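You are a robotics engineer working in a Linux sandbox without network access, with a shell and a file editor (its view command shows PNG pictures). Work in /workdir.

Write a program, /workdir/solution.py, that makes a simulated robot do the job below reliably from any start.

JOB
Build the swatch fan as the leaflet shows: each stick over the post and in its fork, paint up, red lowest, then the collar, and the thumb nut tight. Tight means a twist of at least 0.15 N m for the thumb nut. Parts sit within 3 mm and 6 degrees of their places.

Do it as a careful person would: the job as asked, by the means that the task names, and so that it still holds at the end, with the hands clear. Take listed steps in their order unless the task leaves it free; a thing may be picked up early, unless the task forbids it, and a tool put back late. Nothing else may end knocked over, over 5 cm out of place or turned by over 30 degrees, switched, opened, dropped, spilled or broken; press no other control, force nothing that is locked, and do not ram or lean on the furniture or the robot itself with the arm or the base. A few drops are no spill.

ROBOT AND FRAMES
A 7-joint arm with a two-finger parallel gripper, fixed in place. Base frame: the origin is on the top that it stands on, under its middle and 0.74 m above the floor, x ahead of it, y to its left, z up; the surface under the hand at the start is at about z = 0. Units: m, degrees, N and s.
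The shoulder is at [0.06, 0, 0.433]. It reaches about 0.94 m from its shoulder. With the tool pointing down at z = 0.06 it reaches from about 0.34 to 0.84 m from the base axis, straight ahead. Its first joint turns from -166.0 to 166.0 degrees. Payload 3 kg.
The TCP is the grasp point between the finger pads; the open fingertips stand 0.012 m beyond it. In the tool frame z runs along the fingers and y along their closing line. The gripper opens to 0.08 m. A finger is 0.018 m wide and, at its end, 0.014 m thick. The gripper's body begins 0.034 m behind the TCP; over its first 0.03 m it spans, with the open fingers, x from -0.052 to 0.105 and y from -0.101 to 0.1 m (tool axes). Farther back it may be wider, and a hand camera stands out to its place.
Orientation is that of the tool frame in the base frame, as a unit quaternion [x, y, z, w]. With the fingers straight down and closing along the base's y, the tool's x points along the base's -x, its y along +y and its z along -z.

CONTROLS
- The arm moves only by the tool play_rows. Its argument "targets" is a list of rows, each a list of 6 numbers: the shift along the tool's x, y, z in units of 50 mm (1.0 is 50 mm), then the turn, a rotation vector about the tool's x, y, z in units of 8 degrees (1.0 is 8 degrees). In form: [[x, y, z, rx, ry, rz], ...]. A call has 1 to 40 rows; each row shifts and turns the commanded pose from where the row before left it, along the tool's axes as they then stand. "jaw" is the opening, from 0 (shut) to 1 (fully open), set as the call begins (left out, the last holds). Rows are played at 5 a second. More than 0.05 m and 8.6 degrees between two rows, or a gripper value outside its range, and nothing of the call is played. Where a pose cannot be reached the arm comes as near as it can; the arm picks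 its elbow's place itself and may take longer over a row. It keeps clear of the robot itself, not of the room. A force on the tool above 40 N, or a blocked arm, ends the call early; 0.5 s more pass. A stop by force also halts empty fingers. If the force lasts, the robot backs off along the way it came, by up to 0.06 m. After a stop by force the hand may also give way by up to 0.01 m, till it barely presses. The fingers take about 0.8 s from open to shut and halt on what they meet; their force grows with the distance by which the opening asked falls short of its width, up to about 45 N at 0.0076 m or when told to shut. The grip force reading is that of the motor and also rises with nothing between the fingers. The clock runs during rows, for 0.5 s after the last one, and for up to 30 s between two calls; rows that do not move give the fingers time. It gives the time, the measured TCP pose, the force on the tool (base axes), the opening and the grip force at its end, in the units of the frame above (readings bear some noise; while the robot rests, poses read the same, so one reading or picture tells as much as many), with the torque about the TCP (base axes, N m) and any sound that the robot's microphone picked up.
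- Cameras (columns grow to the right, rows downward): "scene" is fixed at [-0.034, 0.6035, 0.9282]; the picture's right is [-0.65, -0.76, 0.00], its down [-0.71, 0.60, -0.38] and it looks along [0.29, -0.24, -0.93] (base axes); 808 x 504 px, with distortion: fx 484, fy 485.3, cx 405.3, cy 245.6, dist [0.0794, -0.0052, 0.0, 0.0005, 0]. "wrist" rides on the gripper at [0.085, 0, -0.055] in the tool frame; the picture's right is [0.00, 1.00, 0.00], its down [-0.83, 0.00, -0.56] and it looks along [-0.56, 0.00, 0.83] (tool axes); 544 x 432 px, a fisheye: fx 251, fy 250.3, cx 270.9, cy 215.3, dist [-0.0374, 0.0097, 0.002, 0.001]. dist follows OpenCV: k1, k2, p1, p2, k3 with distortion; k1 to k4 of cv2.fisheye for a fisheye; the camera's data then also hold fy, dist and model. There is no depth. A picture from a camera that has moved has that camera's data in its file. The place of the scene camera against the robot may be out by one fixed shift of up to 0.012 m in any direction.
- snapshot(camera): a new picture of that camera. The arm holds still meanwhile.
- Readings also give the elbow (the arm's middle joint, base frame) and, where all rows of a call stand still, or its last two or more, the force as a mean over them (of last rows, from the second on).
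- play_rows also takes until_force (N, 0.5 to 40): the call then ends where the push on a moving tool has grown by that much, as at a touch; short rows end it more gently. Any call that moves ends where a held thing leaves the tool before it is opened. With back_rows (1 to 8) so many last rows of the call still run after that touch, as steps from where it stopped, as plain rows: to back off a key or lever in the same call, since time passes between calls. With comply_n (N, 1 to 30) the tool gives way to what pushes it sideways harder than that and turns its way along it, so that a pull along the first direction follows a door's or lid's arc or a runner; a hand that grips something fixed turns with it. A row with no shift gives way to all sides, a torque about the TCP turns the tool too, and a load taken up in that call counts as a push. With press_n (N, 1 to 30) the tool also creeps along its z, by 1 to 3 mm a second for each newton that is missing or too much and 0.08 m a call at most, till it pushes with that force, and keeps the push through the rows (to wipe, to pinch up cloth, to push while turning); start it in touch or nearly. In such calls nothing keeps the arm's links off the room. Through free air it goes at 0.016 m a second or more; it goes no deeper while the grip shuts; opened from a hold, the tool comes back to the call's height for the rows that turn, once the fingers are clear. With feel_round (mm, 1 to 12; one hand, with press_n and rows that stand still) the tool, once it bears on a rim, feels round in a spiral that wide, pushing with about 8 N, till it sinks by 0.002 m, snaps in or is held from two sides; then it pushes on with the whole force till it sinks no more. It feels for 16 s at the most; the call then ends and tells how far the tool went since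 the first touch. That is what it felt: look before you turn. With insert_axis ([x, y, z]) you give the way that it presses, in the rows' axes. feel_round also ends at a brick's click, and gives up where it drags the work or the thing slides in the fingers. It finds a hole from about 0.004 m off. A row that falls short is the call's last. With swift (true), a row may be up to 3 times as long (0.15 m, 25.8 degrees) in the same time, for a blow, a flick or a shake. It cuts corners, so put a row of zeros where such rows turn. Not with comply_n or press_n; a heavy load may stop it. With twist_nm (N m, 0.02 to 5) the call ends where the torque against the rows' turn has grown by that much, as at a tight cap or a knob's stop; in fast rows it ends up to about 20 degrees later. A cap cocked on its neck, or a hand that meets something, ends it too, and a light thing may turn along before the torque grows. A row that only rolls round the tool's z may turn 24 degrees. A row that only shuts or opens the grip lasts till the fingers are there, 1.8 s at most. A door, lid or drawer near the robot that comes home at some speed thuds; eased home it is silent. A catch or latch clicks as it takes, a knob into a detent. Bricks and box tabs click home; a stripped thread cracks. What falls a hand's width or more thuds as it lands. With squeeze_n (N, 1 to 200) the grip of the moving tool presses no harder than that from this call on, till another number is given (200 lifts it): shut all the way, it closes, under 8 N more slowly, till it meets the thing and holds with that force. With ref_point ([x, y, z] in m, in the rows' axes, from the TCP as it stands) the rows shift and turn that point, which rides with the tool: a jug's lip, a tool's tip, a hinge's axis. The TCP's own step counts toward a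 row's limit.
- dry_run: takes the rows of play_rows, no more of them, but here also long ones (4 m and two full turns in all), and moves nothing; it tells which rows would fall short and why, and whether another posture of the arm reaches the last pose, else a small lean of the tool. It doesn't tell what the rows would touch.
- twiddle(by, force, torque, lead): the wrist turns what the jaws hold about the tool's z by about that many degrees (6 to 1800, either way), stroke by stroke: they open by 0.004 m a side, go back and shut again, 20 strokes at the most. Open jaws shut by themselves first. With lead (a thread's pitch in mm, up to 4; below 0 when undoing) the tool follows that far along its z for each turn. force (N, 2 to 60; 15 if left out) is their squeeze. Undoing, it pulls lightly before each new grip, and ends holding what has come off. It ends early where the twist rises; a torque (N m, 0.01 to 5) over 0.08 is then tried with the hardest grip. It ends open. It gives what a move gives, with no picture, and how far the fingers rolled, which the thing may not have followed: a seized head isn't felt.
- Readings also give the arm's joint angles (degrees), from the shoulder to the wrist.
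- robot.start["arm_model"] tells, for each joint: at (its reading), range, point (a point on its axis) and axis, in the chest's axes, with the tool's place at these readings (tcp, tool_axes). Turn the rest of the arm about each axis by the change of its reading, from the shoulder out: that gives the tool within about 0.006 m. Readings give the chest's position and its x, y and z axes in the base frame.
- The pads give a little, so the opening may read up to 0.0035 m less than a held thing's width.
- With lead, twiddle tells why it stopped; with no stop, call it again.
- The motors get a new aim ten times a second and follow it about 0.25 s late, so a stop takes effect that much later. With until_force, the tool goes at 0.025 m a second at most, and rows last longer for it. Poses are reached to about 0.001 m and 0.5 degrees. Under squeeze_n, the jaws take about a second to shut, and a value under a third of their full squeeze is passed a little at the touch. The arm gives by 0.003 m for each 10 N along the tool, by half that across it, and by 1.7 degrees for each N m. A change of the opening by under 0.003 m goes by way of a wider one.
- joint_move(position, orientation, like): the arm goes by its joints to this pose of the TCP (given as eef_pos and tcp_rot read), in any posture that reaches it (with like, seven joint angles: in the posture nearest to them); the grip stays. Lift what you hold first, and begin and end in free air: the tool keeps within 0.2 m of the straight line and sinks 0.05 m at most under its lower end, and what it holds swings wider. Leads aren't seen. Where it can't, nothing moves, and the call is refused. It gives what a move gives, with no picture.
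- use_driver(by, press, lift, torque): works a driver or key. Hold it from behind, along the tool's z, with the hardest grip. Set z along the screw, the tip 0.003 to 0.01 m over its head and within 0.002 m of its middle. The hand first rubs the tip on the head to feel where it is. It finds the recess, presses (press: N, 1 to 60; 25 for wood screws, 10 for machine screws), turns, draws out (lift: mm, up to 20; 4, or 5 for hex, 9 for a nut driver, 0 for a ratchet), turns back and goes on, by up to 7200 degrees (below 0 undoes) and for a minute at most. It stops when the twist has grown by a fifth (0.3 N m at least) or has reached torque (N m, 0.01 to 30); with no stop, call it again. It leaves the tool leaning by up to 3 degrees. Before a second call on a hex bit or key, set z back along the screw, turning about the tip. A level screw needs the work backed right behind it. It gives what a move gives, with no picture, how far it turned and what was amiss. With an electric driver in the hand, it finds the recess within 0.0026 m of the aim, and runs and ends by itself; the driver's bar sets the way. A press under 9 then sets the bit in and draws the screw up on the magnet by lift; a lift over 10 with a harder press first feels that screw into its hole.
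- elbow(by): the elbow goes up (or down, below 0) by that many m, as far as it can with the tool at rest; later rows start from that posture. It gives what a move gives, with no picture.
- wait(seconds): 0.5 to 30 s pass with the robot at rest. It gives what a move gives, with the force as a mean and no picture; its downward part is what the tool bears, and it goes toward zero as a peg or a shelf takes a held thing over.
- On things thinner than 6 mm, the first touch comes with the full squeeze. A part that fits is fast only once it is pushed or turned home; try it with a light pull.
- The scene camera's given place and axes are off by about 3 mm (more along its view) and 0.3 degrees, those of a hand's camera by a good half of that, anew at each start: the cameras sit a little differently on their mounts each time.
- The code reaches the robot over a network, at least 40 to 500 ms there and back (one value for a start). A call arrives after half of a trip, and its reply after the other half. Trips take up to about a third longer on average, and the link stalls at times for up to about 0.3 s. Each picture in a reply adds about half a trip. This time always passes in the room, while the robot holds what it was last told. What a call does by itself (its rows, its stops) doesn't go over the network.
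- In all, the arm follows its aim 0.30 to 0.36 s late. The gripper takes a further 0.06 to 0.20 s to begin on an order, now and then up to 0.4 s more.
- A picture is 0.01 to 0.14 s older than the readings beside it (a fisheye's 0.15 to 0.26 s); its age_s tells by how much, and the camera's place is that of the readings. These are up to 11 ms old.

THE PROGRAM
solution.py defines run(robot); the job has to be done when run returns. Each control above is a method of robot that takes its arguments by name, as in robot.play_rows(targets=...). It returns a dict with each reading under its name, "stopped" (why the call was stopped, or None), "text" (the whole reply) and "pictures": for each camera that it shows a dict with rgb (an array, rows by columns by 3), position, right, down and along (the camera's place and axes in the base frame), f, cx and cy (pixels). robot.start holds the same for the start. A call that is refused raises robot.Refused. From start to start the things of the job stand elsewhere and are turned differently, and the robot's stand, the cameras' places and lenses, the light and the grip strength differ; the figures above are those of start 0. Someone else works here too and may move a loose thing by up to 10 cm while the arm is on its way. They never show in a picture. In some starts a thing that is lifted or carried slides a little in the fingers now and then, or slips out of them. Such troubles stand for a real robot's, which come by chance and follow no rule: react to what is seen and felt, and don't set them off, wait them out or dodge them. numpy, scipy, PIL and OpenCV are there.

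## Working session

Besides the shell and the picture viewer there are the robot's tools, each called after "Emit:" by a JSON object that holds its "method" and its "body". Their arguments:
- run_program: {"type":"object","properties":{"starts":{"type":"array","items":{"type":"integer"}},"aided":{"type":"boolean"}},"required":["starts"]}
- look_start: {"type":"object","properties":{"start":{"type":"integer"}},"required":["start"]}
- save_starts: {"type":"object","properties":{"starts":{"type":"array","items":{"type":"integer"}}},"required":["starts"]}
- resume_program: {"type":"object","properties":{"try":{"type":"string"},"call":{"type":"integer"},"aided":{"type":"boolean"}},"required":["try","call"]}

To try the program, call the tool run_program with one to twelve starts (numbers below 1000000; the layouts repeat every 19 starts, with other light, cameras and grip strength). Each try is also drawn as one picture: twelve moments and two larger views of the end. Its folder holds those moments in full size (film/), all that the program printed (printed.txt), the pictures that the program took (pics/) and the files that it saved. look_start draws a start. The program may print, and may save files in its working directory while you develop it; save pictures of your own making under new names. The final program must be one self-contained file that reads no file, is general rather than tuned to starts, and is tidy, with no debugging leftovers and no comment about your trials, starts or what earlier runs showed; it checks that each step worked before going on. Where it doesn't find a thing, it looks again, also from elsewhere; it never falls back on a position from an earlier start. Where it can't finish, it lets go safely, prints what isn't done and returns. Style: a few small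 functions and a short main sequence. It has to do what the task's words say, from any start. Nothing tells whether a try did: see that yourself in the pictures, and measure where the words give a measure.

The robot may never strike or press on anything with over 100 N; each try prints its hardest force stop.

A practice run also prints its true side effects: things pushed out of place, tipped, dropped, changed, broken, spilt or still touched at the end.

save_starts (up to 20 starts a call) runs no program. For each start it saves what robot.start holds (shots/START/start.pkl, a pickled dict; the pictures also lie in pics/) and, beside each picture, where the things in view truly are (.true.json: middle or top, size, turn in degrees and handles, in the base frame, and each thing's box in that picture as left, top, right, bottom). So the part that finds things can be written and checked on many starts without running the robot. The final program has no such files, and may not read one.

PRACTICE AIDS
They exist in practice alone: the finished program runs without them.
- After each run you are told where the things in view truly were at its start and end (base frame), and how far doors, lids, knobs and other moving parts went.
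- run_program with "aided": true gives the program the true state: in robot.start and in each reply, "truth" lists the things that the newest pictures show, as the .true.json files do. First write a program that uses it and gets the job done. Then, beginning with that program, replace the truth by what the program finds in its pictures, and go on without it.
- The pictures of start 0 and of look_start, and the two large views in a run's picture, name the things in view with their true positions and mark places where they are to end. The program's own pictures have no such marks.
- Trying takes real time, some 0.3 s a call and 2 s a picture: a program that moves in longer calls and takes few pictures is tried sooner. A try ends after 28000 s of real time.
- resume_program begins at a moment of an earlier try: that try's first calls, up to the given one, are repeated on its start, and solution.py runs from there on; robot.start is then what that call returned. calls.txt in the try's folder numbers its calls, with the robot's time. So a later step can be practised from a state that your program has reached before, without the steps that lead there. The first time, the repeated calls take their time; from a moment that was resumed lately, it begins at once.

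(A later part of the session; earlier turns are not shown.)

View /workdir/v/sc0.png

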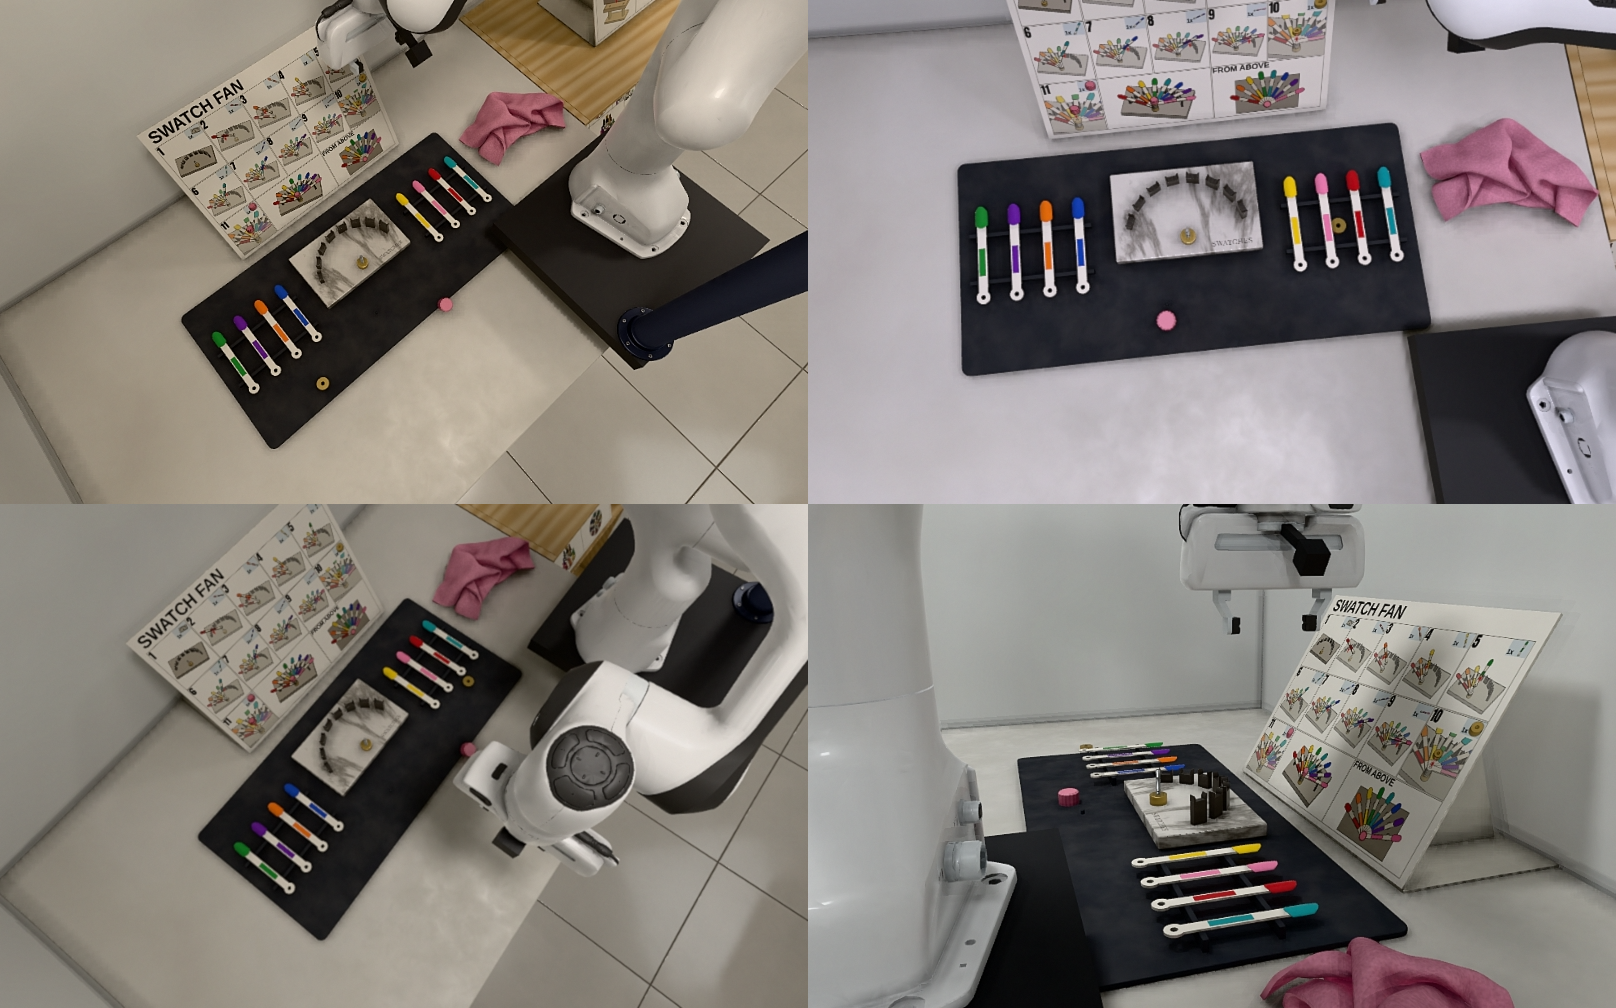

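View /workdir/v/sc1.png

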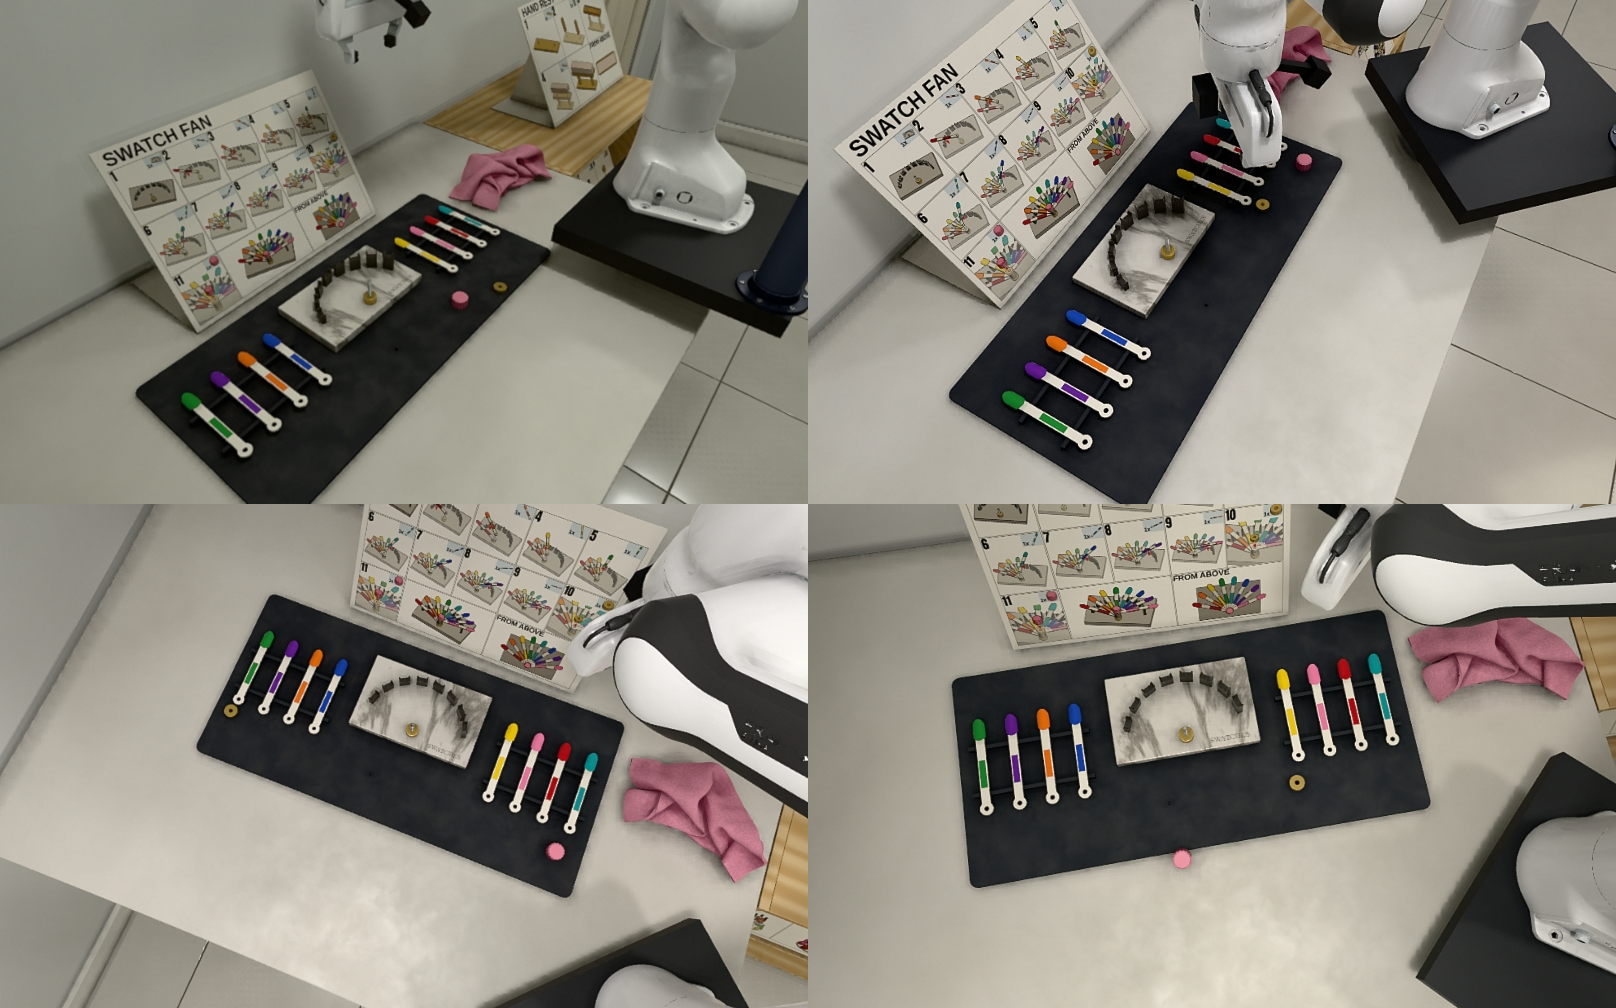

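View /workdir/v/sc2.png

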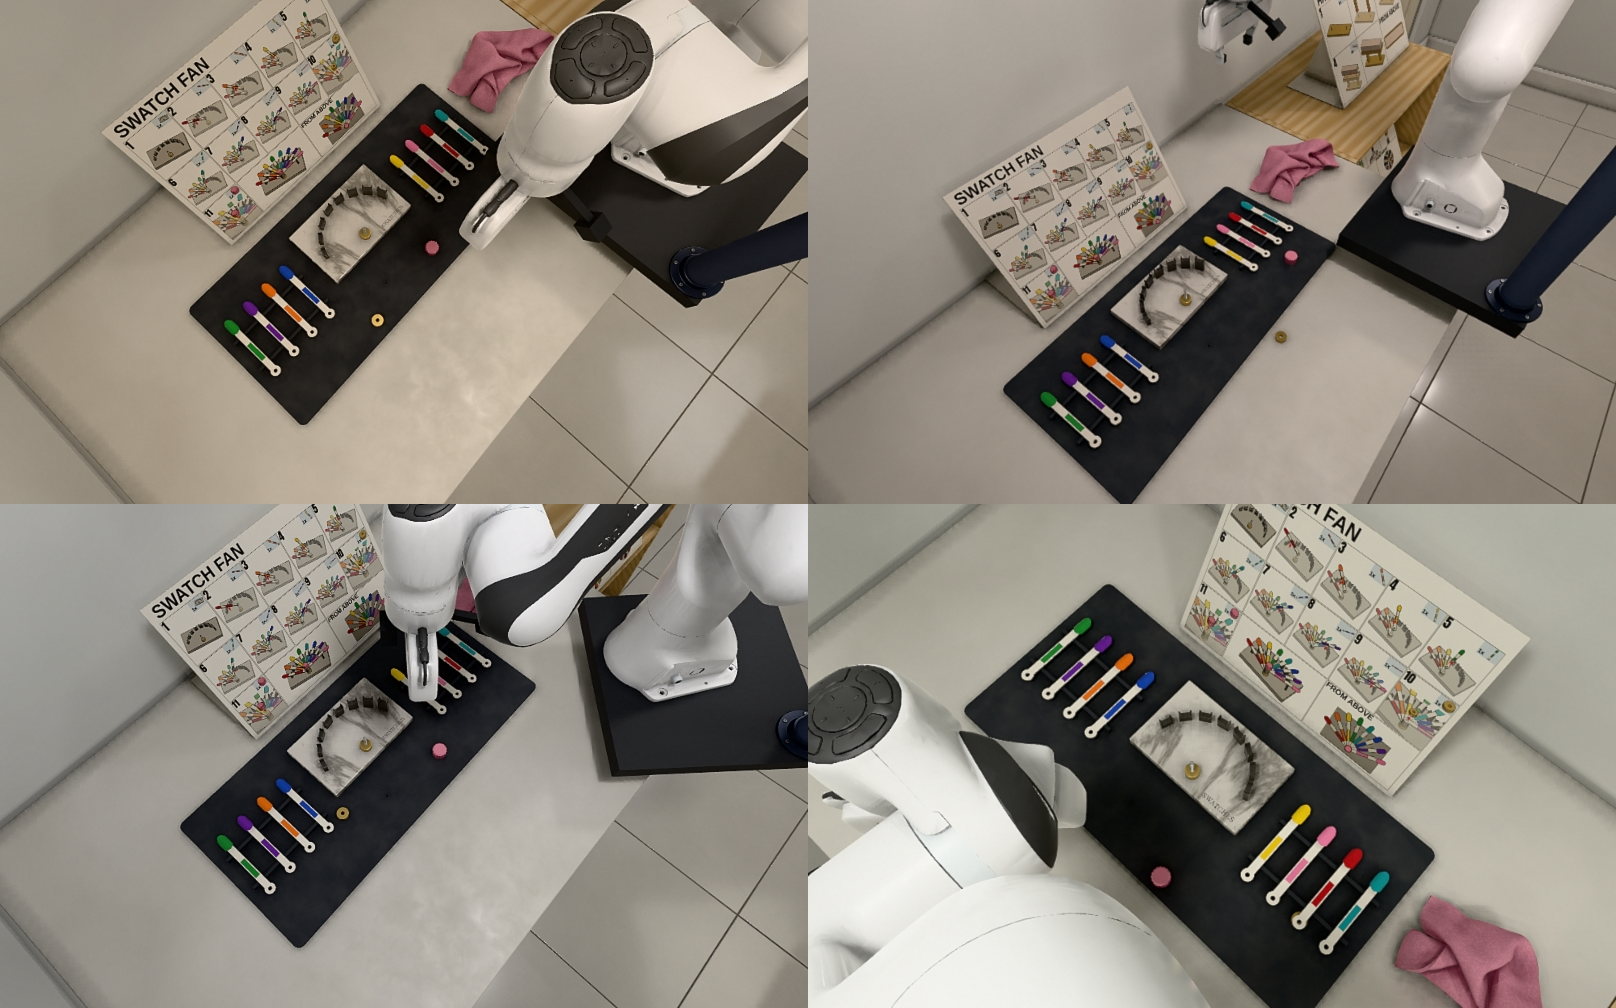

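View /workdir/v/sc3.png

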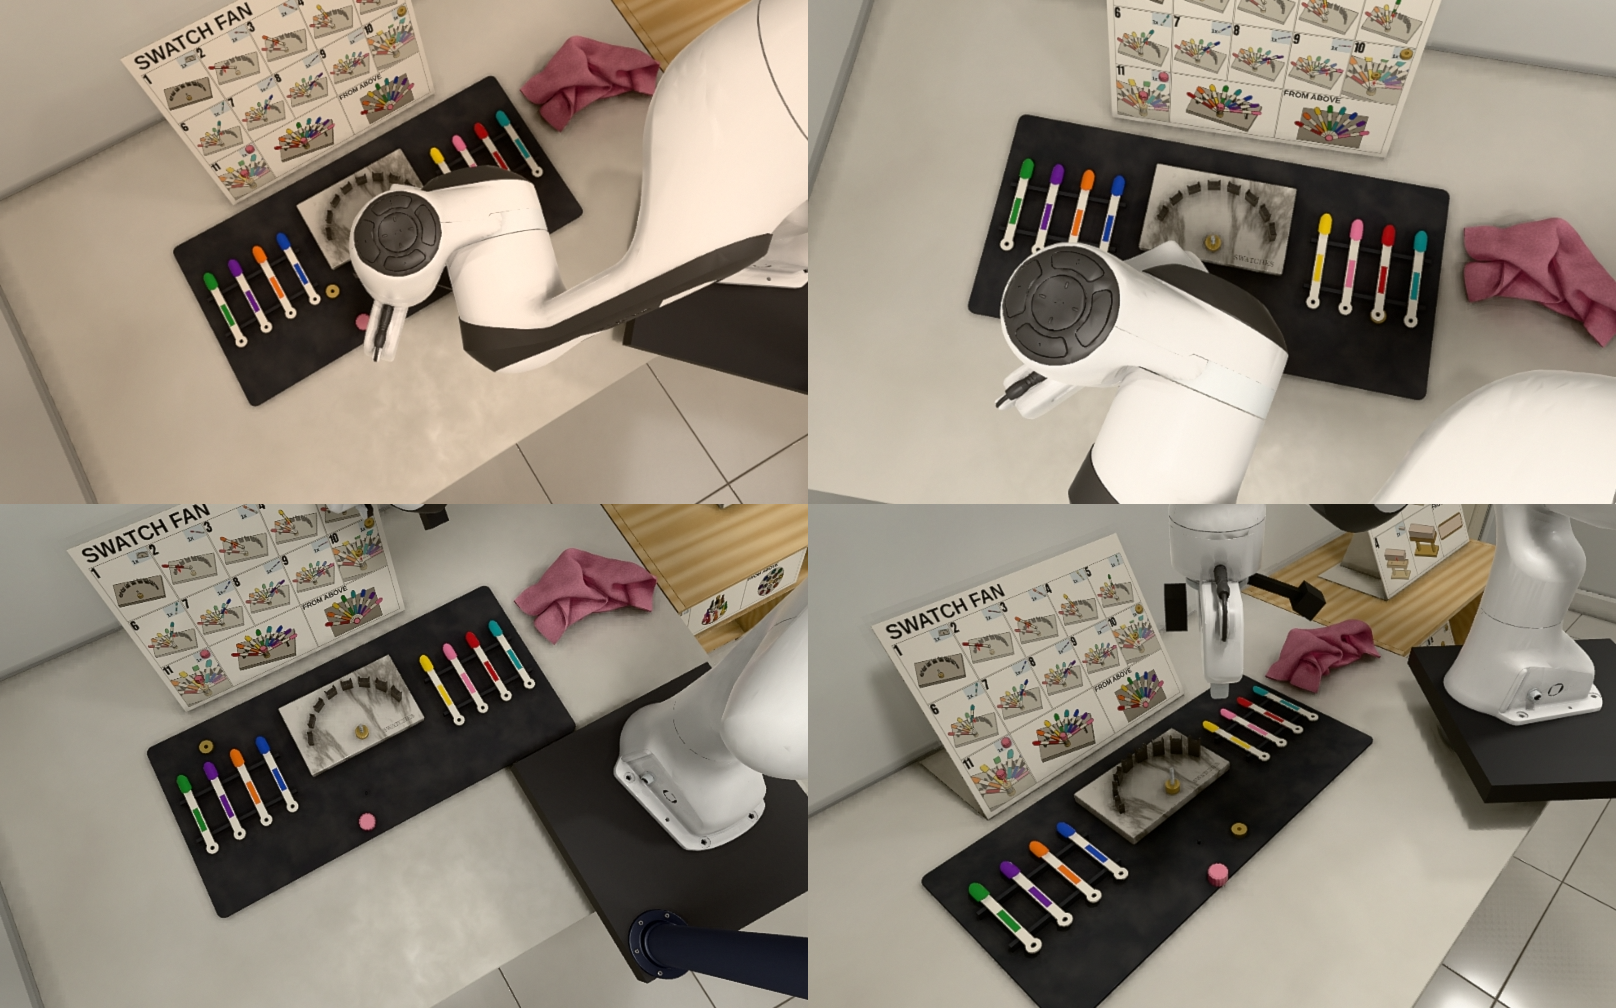

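View /workdir/v/sc4.png

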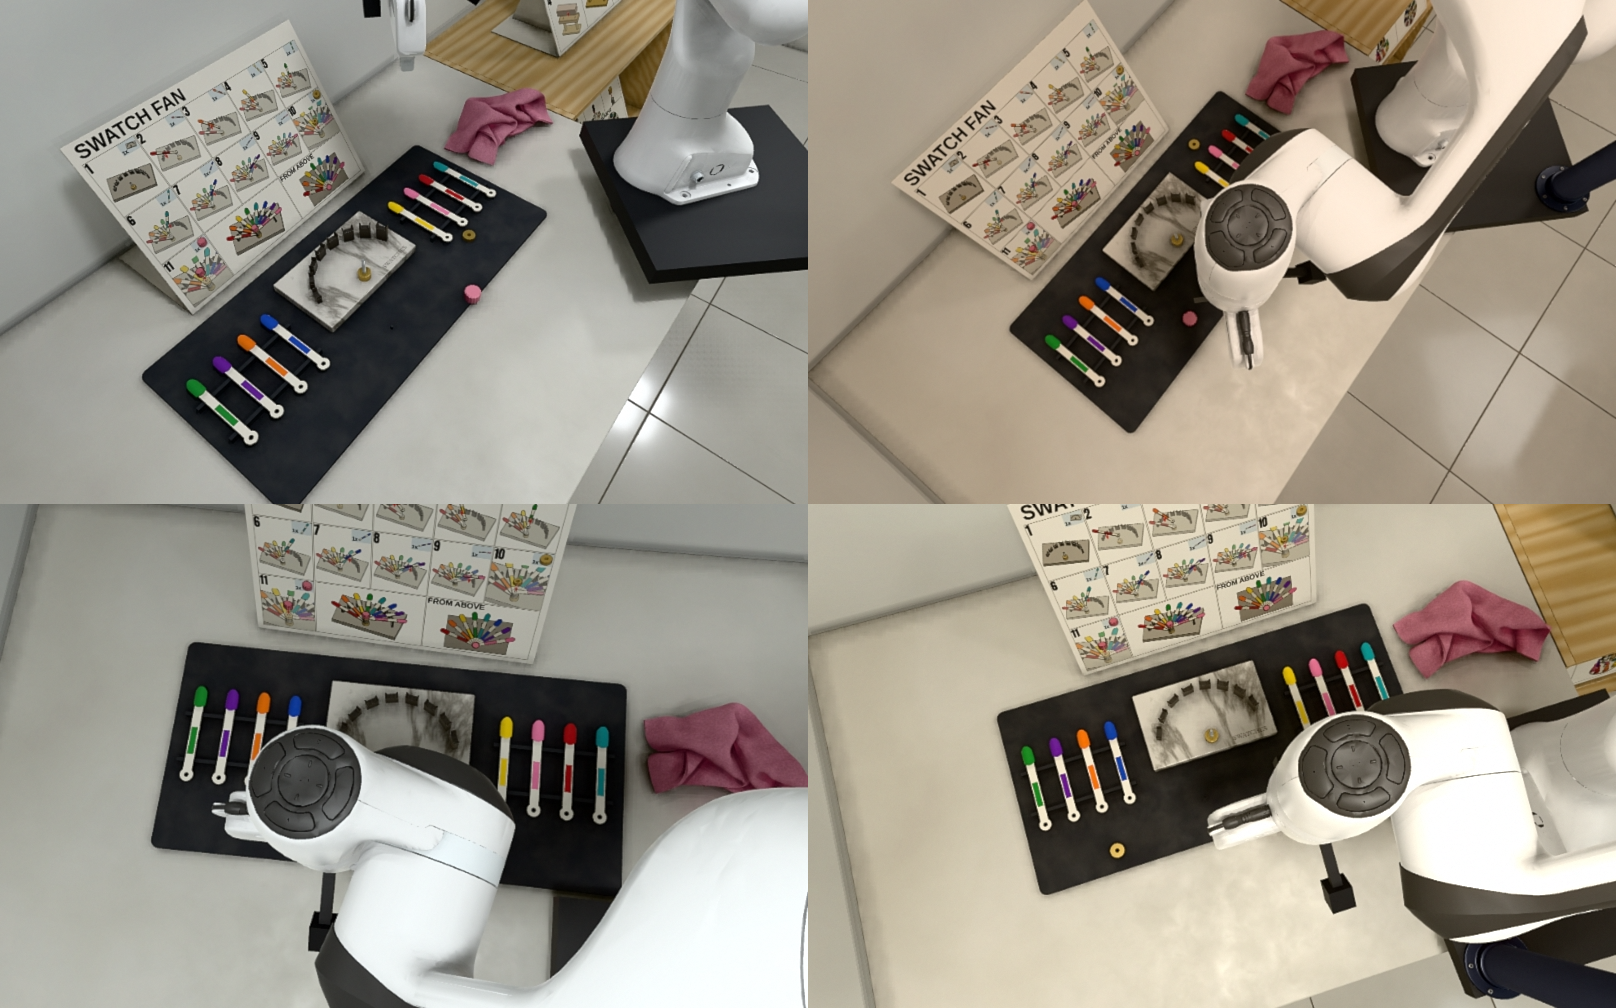

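```bash
cd /workdir; cat > base.py <<'E'
import pickle
import numpy as np, cv2
from scipy.spatial.transform import Rotation as Rot

def down(yaw):
    """tool down, tool x heading yaw (deg)"""
    a=np.radians(yaw); x=np.array([np.cos(a),np.sin(a),0]); z=np.array([0,0,-1.])
    return np.column_stack([x,np.cross(z,x),z])

class Arm:
    def __init__(s,robot):
        s.r=robot; s.take(robot.start); s.log=[]
    def take(s,rep):
        s.rep=rep; s.p=np.array(rep['eef_pos']); s.R=Rot.from_quat(rep['tcp_rot']).as_matrix(); return rep
    def rows(s,p,R,step=0.04,turn=8,p0=None,R0=None):
        p0=s.p if p0 is None else p0; R0=s.R if R0 is None else R0
        rv=Rot.from_matrix(R0.T@R).as_rotvec(); d=np.array(p)-p0
        n=max(1,int(np.ceil(max(np.linalg.norm(d)/step,np.degrees(np.linalg.norm(rv))/turn))))
        out=[]
        for i in range(n):
            Ri=R0@Rot.from_rotvec(rv*i/n).as_matrix()
            out.append(list(Ri.T@d/n/0.05)+list(np.degrees(rv)/n/8))
        return [[float(v) for v in r] for r in out]
    def go(s,p,R=None,step=0.04,hold=0,**kw):
        R=s.R if R is None else R
        rows=s.rows(p,R,step)+[[0]*6]*hold
        for i in range(0,len(rows),40):
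            rep=s.take(s.r.play_rows(targets=rows[i:i+40],**kw))
        print('go',np.round(p,4),'err mm',np.round((s.p-p)*1000,1),'rot',np.round(np.degrees(Rot.from_matrix(R.T@s.R).as_rotvec()),2),rep['stopped'],rep['contact_force'],rep['width'],rep['joint angles'],rep['time'],list(rep.get('pictures',{})))
        return rep
    def snap(s,cam='wrist',tag=''):
        rep=s.r.snapshot(camera=cam); s.log.append((tag,rep)); return rep
    def save(s):
        pickle.dump(s.log,open('log.pkl','wb'))
E
cat base.py > solution.py; cat >> solution.py <<'E'
def run(robot):
    a=Arm(robot)
    T={t['name']:t for t in robot.start['truth']} if isinstance(robot.start['truth'],list) else robot.start['truth']
    print(T)
    c=np.array(T['swatch stand']['centre']); yaw=T['swatch stand']['yaw']; c[2]=0
    B=Rot.from_euler('z',yaw,degrees=True).as_matrix()
    W=lambda u,v,z: c+B@np.array([u,v,z])
    R0=down(yaw-90)
    tilt=lambda R,d: R@Rot.from_euler('y',d,degrees=True).as_matrix()
    r=a.go(W(0,-0.05,0.3),R0); print(r['text'])
    r=a.snap(); print(r['text'], r.keys())
    a.snap('scene')
    for u in (-0.1,0.1):
        a.go(W(u,0.1,0.22),tilt(R0,-20)); a.snap()
    for u in (0.12,0.0):
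        a.go(W(u,0.1,0.13),tilt(R0,-10)); a.snap()
    a.go(W(0,0.03,0.16),R0); a.snap()
    a.go(W(0,0.03,0.10),R0); a.snap()
    for d in (-60,-30,30,60):
        e=np.radians(d)
        a.go(W(-0.06*np.sin(e),-0.035+0.06*np.cos(e),0.10),down(yaw-90+d)); a.snap()
    a.go(W(0,-0.05,0.10),R0); a.snap()
    a.go(W(0,-0.1,0.06),R0); a.snap()
    a.go(W(0,-0.1,0.12),R0)
    a.go(W(0.2,-0.034,0.12),R0); a.snap()
    a.go(W(0.2,-0.034,0.05),R0); a.snap()
    a.go(W(0.2,-0.034,0.12),R0)
    for n in ('thumb nut','gold collar'):
        p=np.array(T[n]['centre'])
        a.go(p+[0,0,0.1],R0); a.snap()
        a.go(p+[0,0,0.035]+B[:,1]*0.06,R0); a.snap()
        a.go(p+[0,0,0.035],R0); a.snap()
        a.go(p+[0,0,0.1],R0)
    r=a.go(a.p,R0,jaw=0,hold=5); print(r['text']); a.snap()
    a.save()
E
```

```text
(no output)
```

Emit:
{"method": "run_program", "body": {"starts": [8], "aided": true}}

```text
start 8: the program ran to its end; ended at 47 s after 49 calls; force stops 0; side effects: none; picture: runs/002_start8/film.png
truly, at the start (base frame, m): red swatch stick middle [0.326, 0.243, 0.021], turned -90.0 degrees; orange swatch stick middle [0.326, 0.691, 0.021], turned -90.0 degrees; yellow swatch stick middle [0.326, 0.335, 0.021], turned -90.0 degrees; green swatch stick middle [0.326, 0.783, 0.021], turned -90.0 degrees; teal swatch stick middle [0.326, 0.197, 0.021], turned -90.0 degrees; blue swatch stick middle [0.326, 0.645, 0.021], turned -90.0 degrees; purple swatch stick middle [0.326, 0.737, 0.021], turned -90.0 degrees; pink swatch stick middle [0.326, 0.289, 0.021], turned -90.0 degrees; gold collar middle [0.191, 0.594, 0.01], turned -175.0 degrees; thumb nut middle [0.208, 0.421, 0.015], turned -153.0 degrees; black work board middle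 [0.315, 0.49, 0.009], turned -90.0 degrees; swatch stand middle [0.36, 0.49, 0.037], turned -90.0 degrees
truly, at the end (base frame, m): red swatch stick middle [0.326, 0.243, 0.021], turned -90.0 degrees; orange swatch stick middle [0.326, 0.691, 0.021], turned -90.0 degrees; yellow swatch stick middle [0.326, 0.335, 0.021], turned -90.0 degrees; green swatch stick middle [0.326, 0.783, 0.021], turned -90.0 degrees; teal swatch stick middle [0.326, 0.197, 0.021], turned -90.0 degrees; blue swatch stick middle [0.326, 0.645, 0.021], turned -90.0 degrees; purple swatch stick middle [0.326, 0.737, 0.021], turned -90.0 degrees; pink swatch stick middle [0.326, 0.289, 0.021], turned -90.0 degrees; gold collar middle [0.191, 0.594, 0.01], turned -175.0 degrees; thumb nut middle [0.208, 0.421, 0.015], turned -153.0 degrees; black work board middle [0.315, 0.49, 0.009], turned -90.0 degrees; swatch stand middle [0.36, 0.49, 0.037], turned -90.0 degrees; leaflet middle [0.595, 0.467, 0.133], turned -91.0 degrees
0.11] None [0.2, -0.9, -0.5] 0.0799 [66.6, 40.2, 0.9, 125.6, -2.0, 14.2, 69.0] 25.8 []
go [0.26 0.49 0.12] err mm [-0.5 -0.9 -1.4] rot [-0.    0.11 -0.11] None [0.9, 0.5, -0.5] 0.0799 [66.3, 31.3, 1.3, 129.2, -1.6, 19.5, 68.8] 27.2 []
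go [0.326 0.29  0.12 ] err mm [-1.1  2.  -0.1] rot [-0.11  0.23  0.34] None [0.3, -0.2, -0.7] 0.0799 [46.0, 20.2, 1.2, 154.2, -2.2, 5.7, 49.6] 29.2 []
go [0.326 0.29  0.05 ] err mm [ 2.1  1.2 -0.8] rot [ 0.11 -0.23  0.  ] None [0.7, 0.2, -0.2] 0.0799 [47.6, 35.0, -0.6, 148.5, -2.6, -3.7, 49.6] 30.6 []
go [0.326 0.29  0.12 ] err mm [-1.8 -1.9  2.1] rot [ 0.   -0.34  0.  ] None [-0.3, -0.1, -0.5] 0.0799 [47.2, 19.6, -0.1, 155.0, -2.2, 5.3, 49.3] 32.1 []
go [0.208 0.421 0.115] err mm [-0.9 -2.   1.1] rot [-0.23  0.11  0.11] None [0.7, 0.2, 0.2] 0.0799 [70.8, 24.5, -0.1, 145.3, 0.8, 10.1, 70.1] 33.9 []
go [0.268 0.421 0.05 ] err mm [ 1.5  0.7 -1. ] rot [-0.    0.34 -0.11] None [-1.0, 0.0, 0.6] 0.0799 [62.9, 38.4, 0.5, 135.5, 0.1, 6.3, 63.2] 35.5 []
go [0.208 0.421 0.05 ] err mm [-1.1  0.1 -2.2] rot [ 0.34 -0.11  0.  ] None [0.0, 0.0, -0.1] 0.0799 [71.9, 37.3, -0.6, 139.8, 2.2, 3.2, 69.2] 36.9 []
go [0.208 0.421 0.115] err mm [-0.6  0.3  1.1] rot [-0.34 -0.11 -0.11] None [-0.1, -0.1, 0.3] 0.0799 [72.0, 24.7, -0.8, 144.9, 2.3, 10.1, 68.9] 38.4 []
go [0.191 0.594 0.11 ] err mm [ 0.7 -0.6 -2.6] rot [0.57 0.   0.  ] None [0.2, -0.2, -0.4] 0.0799 [78.9, 41.1, -1.4, 111.1, 1.7, 28.3, 76.4] 40.2 []
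go [0.251 0.594 0.045] err mm [1.3 0.9 0.5] rot [-0.34 -0.    0.  ] None [0.6, 0.1, 0.6] 0.0799 [73.1, 51.6, -0.9, 103.4, 2.0, 24.8, 70.7] 41.8 []
go [0.191 0.594 0.045] err mm [-0.9 -0.1  0.8] rot [-0.11  0.11  0.11] None [0.7, -0.3, -0.2] 0.0799 [78.8, 49.7, -1.0, 107.4, 2.3, 22.8, 76.1] 43.3 []
go [0.191 0.594 0.11 ] err mm [-1.6 -0.3  0.8] rot [-0.11  0.23  0.11] None [0.7, -0.2, 0.3] 0.0799 [79.0, 40.6, -1.2, 111.8, 2.2, 27.6, 76.3] 44.8 []
go [0.1894 0.5937 0.1108] err mm [ 0.7 -0.5  0.1] rot [ 0.34 -0.23 -0.23] None [0.0, -0.1, -0.1] 0.0 [79.4, 40.6, -1.6, 111.6, 1.7, 28.1, 76.4] 46.8 []
time: 46.8
eef_pos: [0.1901, 0.5932, 0.1109]
tcp_rot: [-0.002, 1.0, -0.003, 0.002]
contact_force: [0.0, -0.1, -0.1]
mean force: [0.08, -0.02, -0.09]
ft_torque: [0.02, -0.01, -0.01]
width: 0.0
finger_force: 31.8
joint angles: [79.4, 40.6, -1.6, 111.6, 1.7, 28.1, 76.4]
elbow: [0.1111, 0.2613, 0.6197]
joints allow a turn about the tool's z of: [70.0, -320.0]
chest position: [-0.0, 0.0, 0.433]
chest axes: [[1.0, 0.0, 0.0], [0.0, 1.0, 0.0], [0.0, 0.0, 1.0]]
```

```bash
cd /workdir/runs/002_start8; ls . pics film; head -c 6000 printed.txt | cut -c1-330; cat calls.txt | head -20
```

```text
.:
calls.txt
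film
film.png
log.pkl
pics
printed.txt
solution.py

film:
00_0s.png
01_2s.png
02_8s.png
03_8s.png
04_15s.png
05_22s.png
06_27s.png
07_34s.png
08_40s.png
09_40s.png
10_47s.png
11_47s.png

pics:
000_scene.json
000_scene.png
000_wrist.json
000_wrist.png
002_wrist.json
002_wrist.png
003_scene.json
003_scene.png
005_wrist.json
005_wrist.png
007_wrist.json
007_wrist.png
010_wrist.json
010_wrist.png
012_wrist.json
012_wrist.png
014_wrist.json
014_wrist.png
016_wrist.json
016_wrist.png
019_wrist.json
019_wrist.png
021_wrist.json
021_wrist.png
023_wrist.json
023_wrist.png
026_wrist.json
026_wrist.png
028_wrist.json
028_wrist.png
030_wrist.json
030_wrist.png
034_wrist.json
034_wrist.png
036_wrist.json
036_wrist.png
040_wrist.json
040_wrist.png
042_wrist.json
042_wrist.png
044_wrist.json
044_wrist.png
048_wrist.json
048_wrist.png
050_wrist.json
050_wrist.png
052_wrist.json
052_wrist.png
056_wrist.json
056_wrist.png
{'red swatch stick': {'name': 'red swatch stick', 'centre': [0.326, 0.243, 0.021], 'size': [0.018, 0.14, 0.005], 'yaw': -90.0, 'tilt': 0, 'foot_top_z': [0.018, 0.023]}, 'orange swatch stick': {'name': 'orange swatch stick', 'centre': [0.326, 0.691, 0.021], 'size': [0.018, 0.14, 0.005], 'yaw': -90.0, 'tilt': 0, 'foot_top_z': [0.0
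go [0.31 0.49 0.3 ] err mm [-0.1 -2.2  0. ] rot [0.11 0.11 0.  ] None [1.0, -1.1, -0.2] 0.0799 [67.8, 10.2, -5.0, 126.4, 1.4, 43.6, 61.9] 2.0 []
time: 2.0
eef_pos: [0.3099, 0.4878, 0.3]
tcp_rot: [0.0, 1.0, -0.001, -0.001]
contact_force: [1.0, -1.1, -0.2]
ft_torque: [-0.02, -0.03, 0.02]
width: 0.0799
finger_force: 0.1
joint angles: [67.8, 10.2, -5.0, 126.4, 1.4, 43.6, 61.9]
elbow: [0.1197, 0.1236, 0.7285]
joints allow a turn about the tool's z of: [60.0, -270.0]
chest position: [-0.0, 0.0, 0.433]
chest axes: [[1.0, 0.0, 0.0], [0.0, 1.0, 0.0], [0.0, 0.0, 1.0]]
taken dict_keys(['stopped', 'text', 'taken', 'truth', 'pictures'])
go [0.46 0.59 0.22] err mm [-1.2  1.6  0.9] rot [ 0.04 -0.04  0.23] None [-0.3, -1.0, -0.4] 0.0799 [71.7, 40.6, -15.5, 96.4, -13.1, 34.8, 71.1] 4.2 []
go [0.46 0.39 0.22] err mm [ 2.6  2.3 -1.8] rot [-0.19 -0.04 -0.43] None [0.7, -0.6, -0.2] 0.0799 [69.4, 21.0, -24.6, 133.3, -23.7, 14.6, 69.1] 6.5 []
go [0.46 0.37 0.13] err mm [-0.7 -0.3 -0.9] rot [-0.1  -0.1   0.12] None [-0.4, 0.0, -0.6] 0.0799 [52.6, 31.1, -9.4, 130.8, -11.4, 11.4, 56.0] 8.1 []
go [0.46 0.49 0.13] err mm [-0.2 -0.6  0.4] rot [0.36 0.13 0.2 ] None [0.5, 0.0, -0.3] 0.0799 [58.5, 40.0, -7.1, 111.2, -8.8, 23.5, 61.3] 9.9 []
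go [0.39 0.49 0.16] err mm [-1.7  1.   1.2] rot [-0.23 -0.34 -0.34] None [-0.9, 0.3, 0.4] 0.0799 [54.7, 31.9, 1.5, 117.9, -1.9, 30.0, 57.2] 11.3 []
go [0.39 0.49 0.1 ] err mm [ 0.7 -2.1 -1.1] rot [0.11 0.23 0.23] None [1.1, -0.3, 0.0] 0.0799 [54.4, 40.3, 1.3, 115.1, -1.8, 24.9, 57.2] 12.8 []
go [0.355 0.438 0.1  ] err mm [2.  0.8 1.5] rot [ 0.21  0.14 -0.1 ] None [-0.7, -0.5, 0.7] 0.0799 [67.0, 34.7, -9.0, 127.5, 16.5, 18.9, 103.9] 15.4 []
go [0.377 0.46  0.1  ] err mm [0.4 0.  0.1] rot [-0.36 -0.02 -0.2 ] None [-0.1, 0.2, -0.5] 0.0799 [60.3, 37.1, -4.2, 122.0, 7.0, 20.8, 80.3] 17.2 []
go [0.377 0.52  0.1  ] err mm [ 0.1 -0.1 -0.8] rot [ 0.39 -0.13  0.34] None [0.7, -0.6, -0.3] 0.0799 [51.7, 42.6, 6.5, 110.6, -10.3, 27.5, 36.0] 19.9 []
go [0.355 0.542 0.1  ] err mm [-0.2 -0.1 -0.1] rot [ 0.    0.   -0.16] None [-0.5, -0.1, 0.4] 0.0799 [48.3, 44.2, 12.6, 108.4, -18.1, 29.3, 13.2] 21.7 []
go [0.31 0.49 0.1 ] err mm [-0.3 -0.2  0.8] rot [-0.    0.11  0.  ] None [0.0, -0.6, 0.0] 0.0799 [61.3, 36.0, 1.4, 123.9, -2.0, 20.2, 64.3] 24.3 []
go [0.26 0.49 0.06] err mm [ 0.3 -0.8  1.6] rot [-0.    0.11 -0.11] None [0.2, -0.9, -0.5] 0.0799 [66.6, 40.2, 0.9, 125.6, -2.0, 14.2, 69.0] 25.8 []
go [0.26 0.49 0.12] err mm [-0.5 -0.9 -1.4] rot [-0.    0.11 -0.11] None [0.9, 0.5, -0.5] 0.0799 [66.3, 31.3, 1.3, 129.2, -1.6, 19.5, 68.8] 27.2 []
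go [0.326 0.29  0.12 ] err mm [-1.1  2.  -0.1] rot [-0.11  0.23  0.34] None [0.3, -0.2, -0.7] 0.0799 [46.0, 20.2, 1.2, 154.2, -2.2, 5.7, 49.6] 29.2 []
go [0.326 0.29  0.05 ] err mm [ 2.1  1.2 -0.8] rot [ 0.11 -0.23  0.  ] None [0.7, 0.2, -0.2] 0.0799 [47.6, 35.0, -0.6, 148.5, -2.6, -3.7, 49.6] 30.6 []
go [0.326 0.29  0.12 ] err mm [-1.8 -1.9  2.1] rot [ 0.   -0.34  0.  ] None [-0.3, -0.1, -0.5] 0.0799 [47.2, 19.6, -0.1, 155.0, -2.2, 5.3, 49.3] 32.1 []
go [0.208 0.421 0.115] err mm [-0.9 -2.   1.1] rot [-0.23  0.11  0.11] None [0.7, 0.2, 0.2] 0.0799 [70.8, 24.5, -0.1, 145.3, 0.8, 10.1, 70.1] 33.9 []
go [0.268 0.421 0.05 ] err mm [ 1.5  0.7 -1. ] rot [-0.    0.34 -0.11] None [-1.0, 0.0, 0.6] 0.0799 [62.9, 38.4, 0.5, 135.5, 0.1, 6.3, 63.2] 35.5 []
go [0.208 0.421 0.05 ] err mm [-1.1  0.1 -2.2] rot [ 0.34 -0.11  0.  ] None [0.0, 0.0, -0.1] 0.0799 [71.9, 37.3, -0.6, 139.8, 2.2, 3.2, 69.2] 36.9 []
go [0.208 0.421 0.115] err mm [-0.6  0.3  1.1] rot [-0.34 -0.11 -0.11] None [-0.1, -0.1, 0.3] 0.0799 [72.0, 24.7, -0.8, 144.9, 2.3, 10.1, 68.9] 38.4 []
go [0.191 0.594 0.11 ] err mm [ 0.7 -0.6 -2.6] rot [0.57 0.   0.  ] None [0.2, -0.2, -0.4] 0.0799 [78.9, 41.1, -1.4, 111.1, 1.7, 28.3, 76.4] 40.2 []
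go [0.251 0.594 0.045] err mm [1.3 0.9 0.5] rot [-0.34 -0.    0.  ] None [0.6, 0.1, 0.6] 0.0799 [73.1, 51.6, -0.9, 103.4, 2.0, 24.8, 70.7] 41.8 []
go [0.191 0.594 0.045] err mm [-0.9 -0.1  0.8] rot [-0.11  0.11 
1 2.0 s play_rows
2 2.1 s snapshot
3 2.3 s snapshot
4 4.2 s play_rows
5 4.4 s snapshot
6 6.5 s play_rows
7 6.6 s snapshot
8 8.1 s play_rows
9 8.2 s snapshot
10 9.9 s play_rows
11 10.1 s snapshot
12 11.3 s play_rows
13 11.5 s snapshot
14 12.8 s play_rows
15 12.9 s snapshot
16 15.4 s play_rows
17 15.6 s snapshot
18 17.2 s play_rows
19 17.4 s snapshot
20 19.9 s play_rows
```

View /workdir/runs/002_start8/film.png

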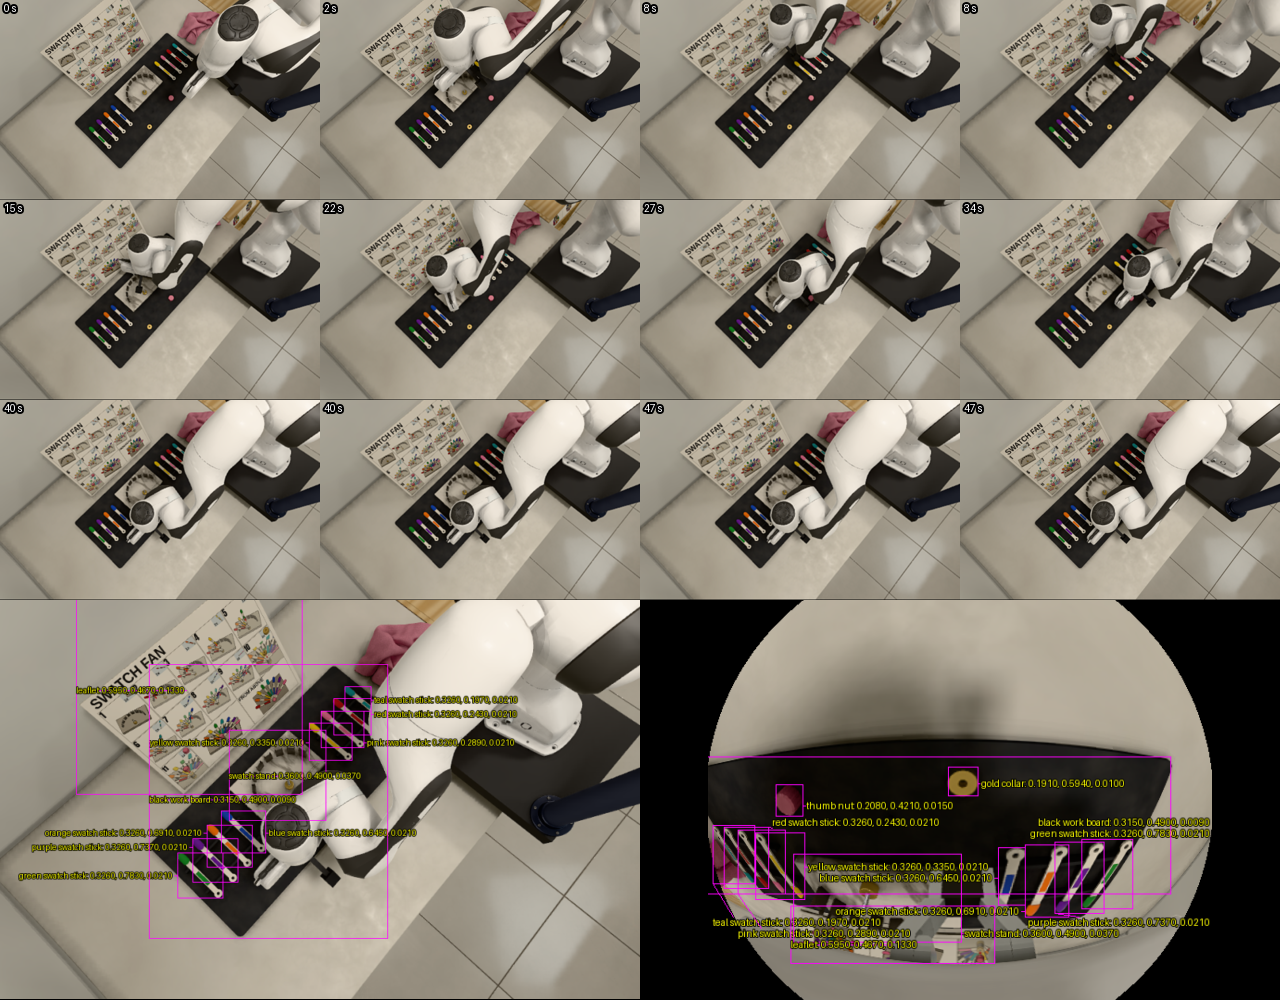

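```bash
cd /workdir; cat > mont.py <<'E'
import sys,cv2,numpy as np,glob
# mont.py run out scale ncols ids...
run,out,sc,nc=sys.argv[1],sys.argv[2],float(sys.argv[3]),int(sys.argv[4])
run=sorted(glob.glob(f'runs/{run}*'))[0]
ims=[]
for i in sys.argv[5:]:
    f=glob.glob(f'{run}/pics/{int(i):03d}_*.png')[-1]
    im=cv2.imread(f)
    if 'wrist' in f: im=im[::-1,::-1]
    im=cv2.resize(im,(int(544*sc),int(432*sc)),interpolation=cv2.INTER_CUBIC if sc>1 else cv2.INTER_AREA)
    cv2.putText(im,i,(5,20),0,0.7,(0,255,255),2)
    ims.append(im)
while len(ims)%nc: ims.append(ims[0]*0)
cv2.imwrite(f'v/{out}.png',np.vstack([np.hstack(ims[i:i+nc]) for i in range(0,len(ims),nc)]))
E
python3 mont.py 002 a 1.5 2 5 7 10 12; python3 mont.py 002 b 1.5 2 2 16 19 26;  python3 mont.py 002 c 1.5 2 28 30 34 36; python3 mont.py 002 d 1.5 2 42 44 50 52
```

```text
(no output)
```

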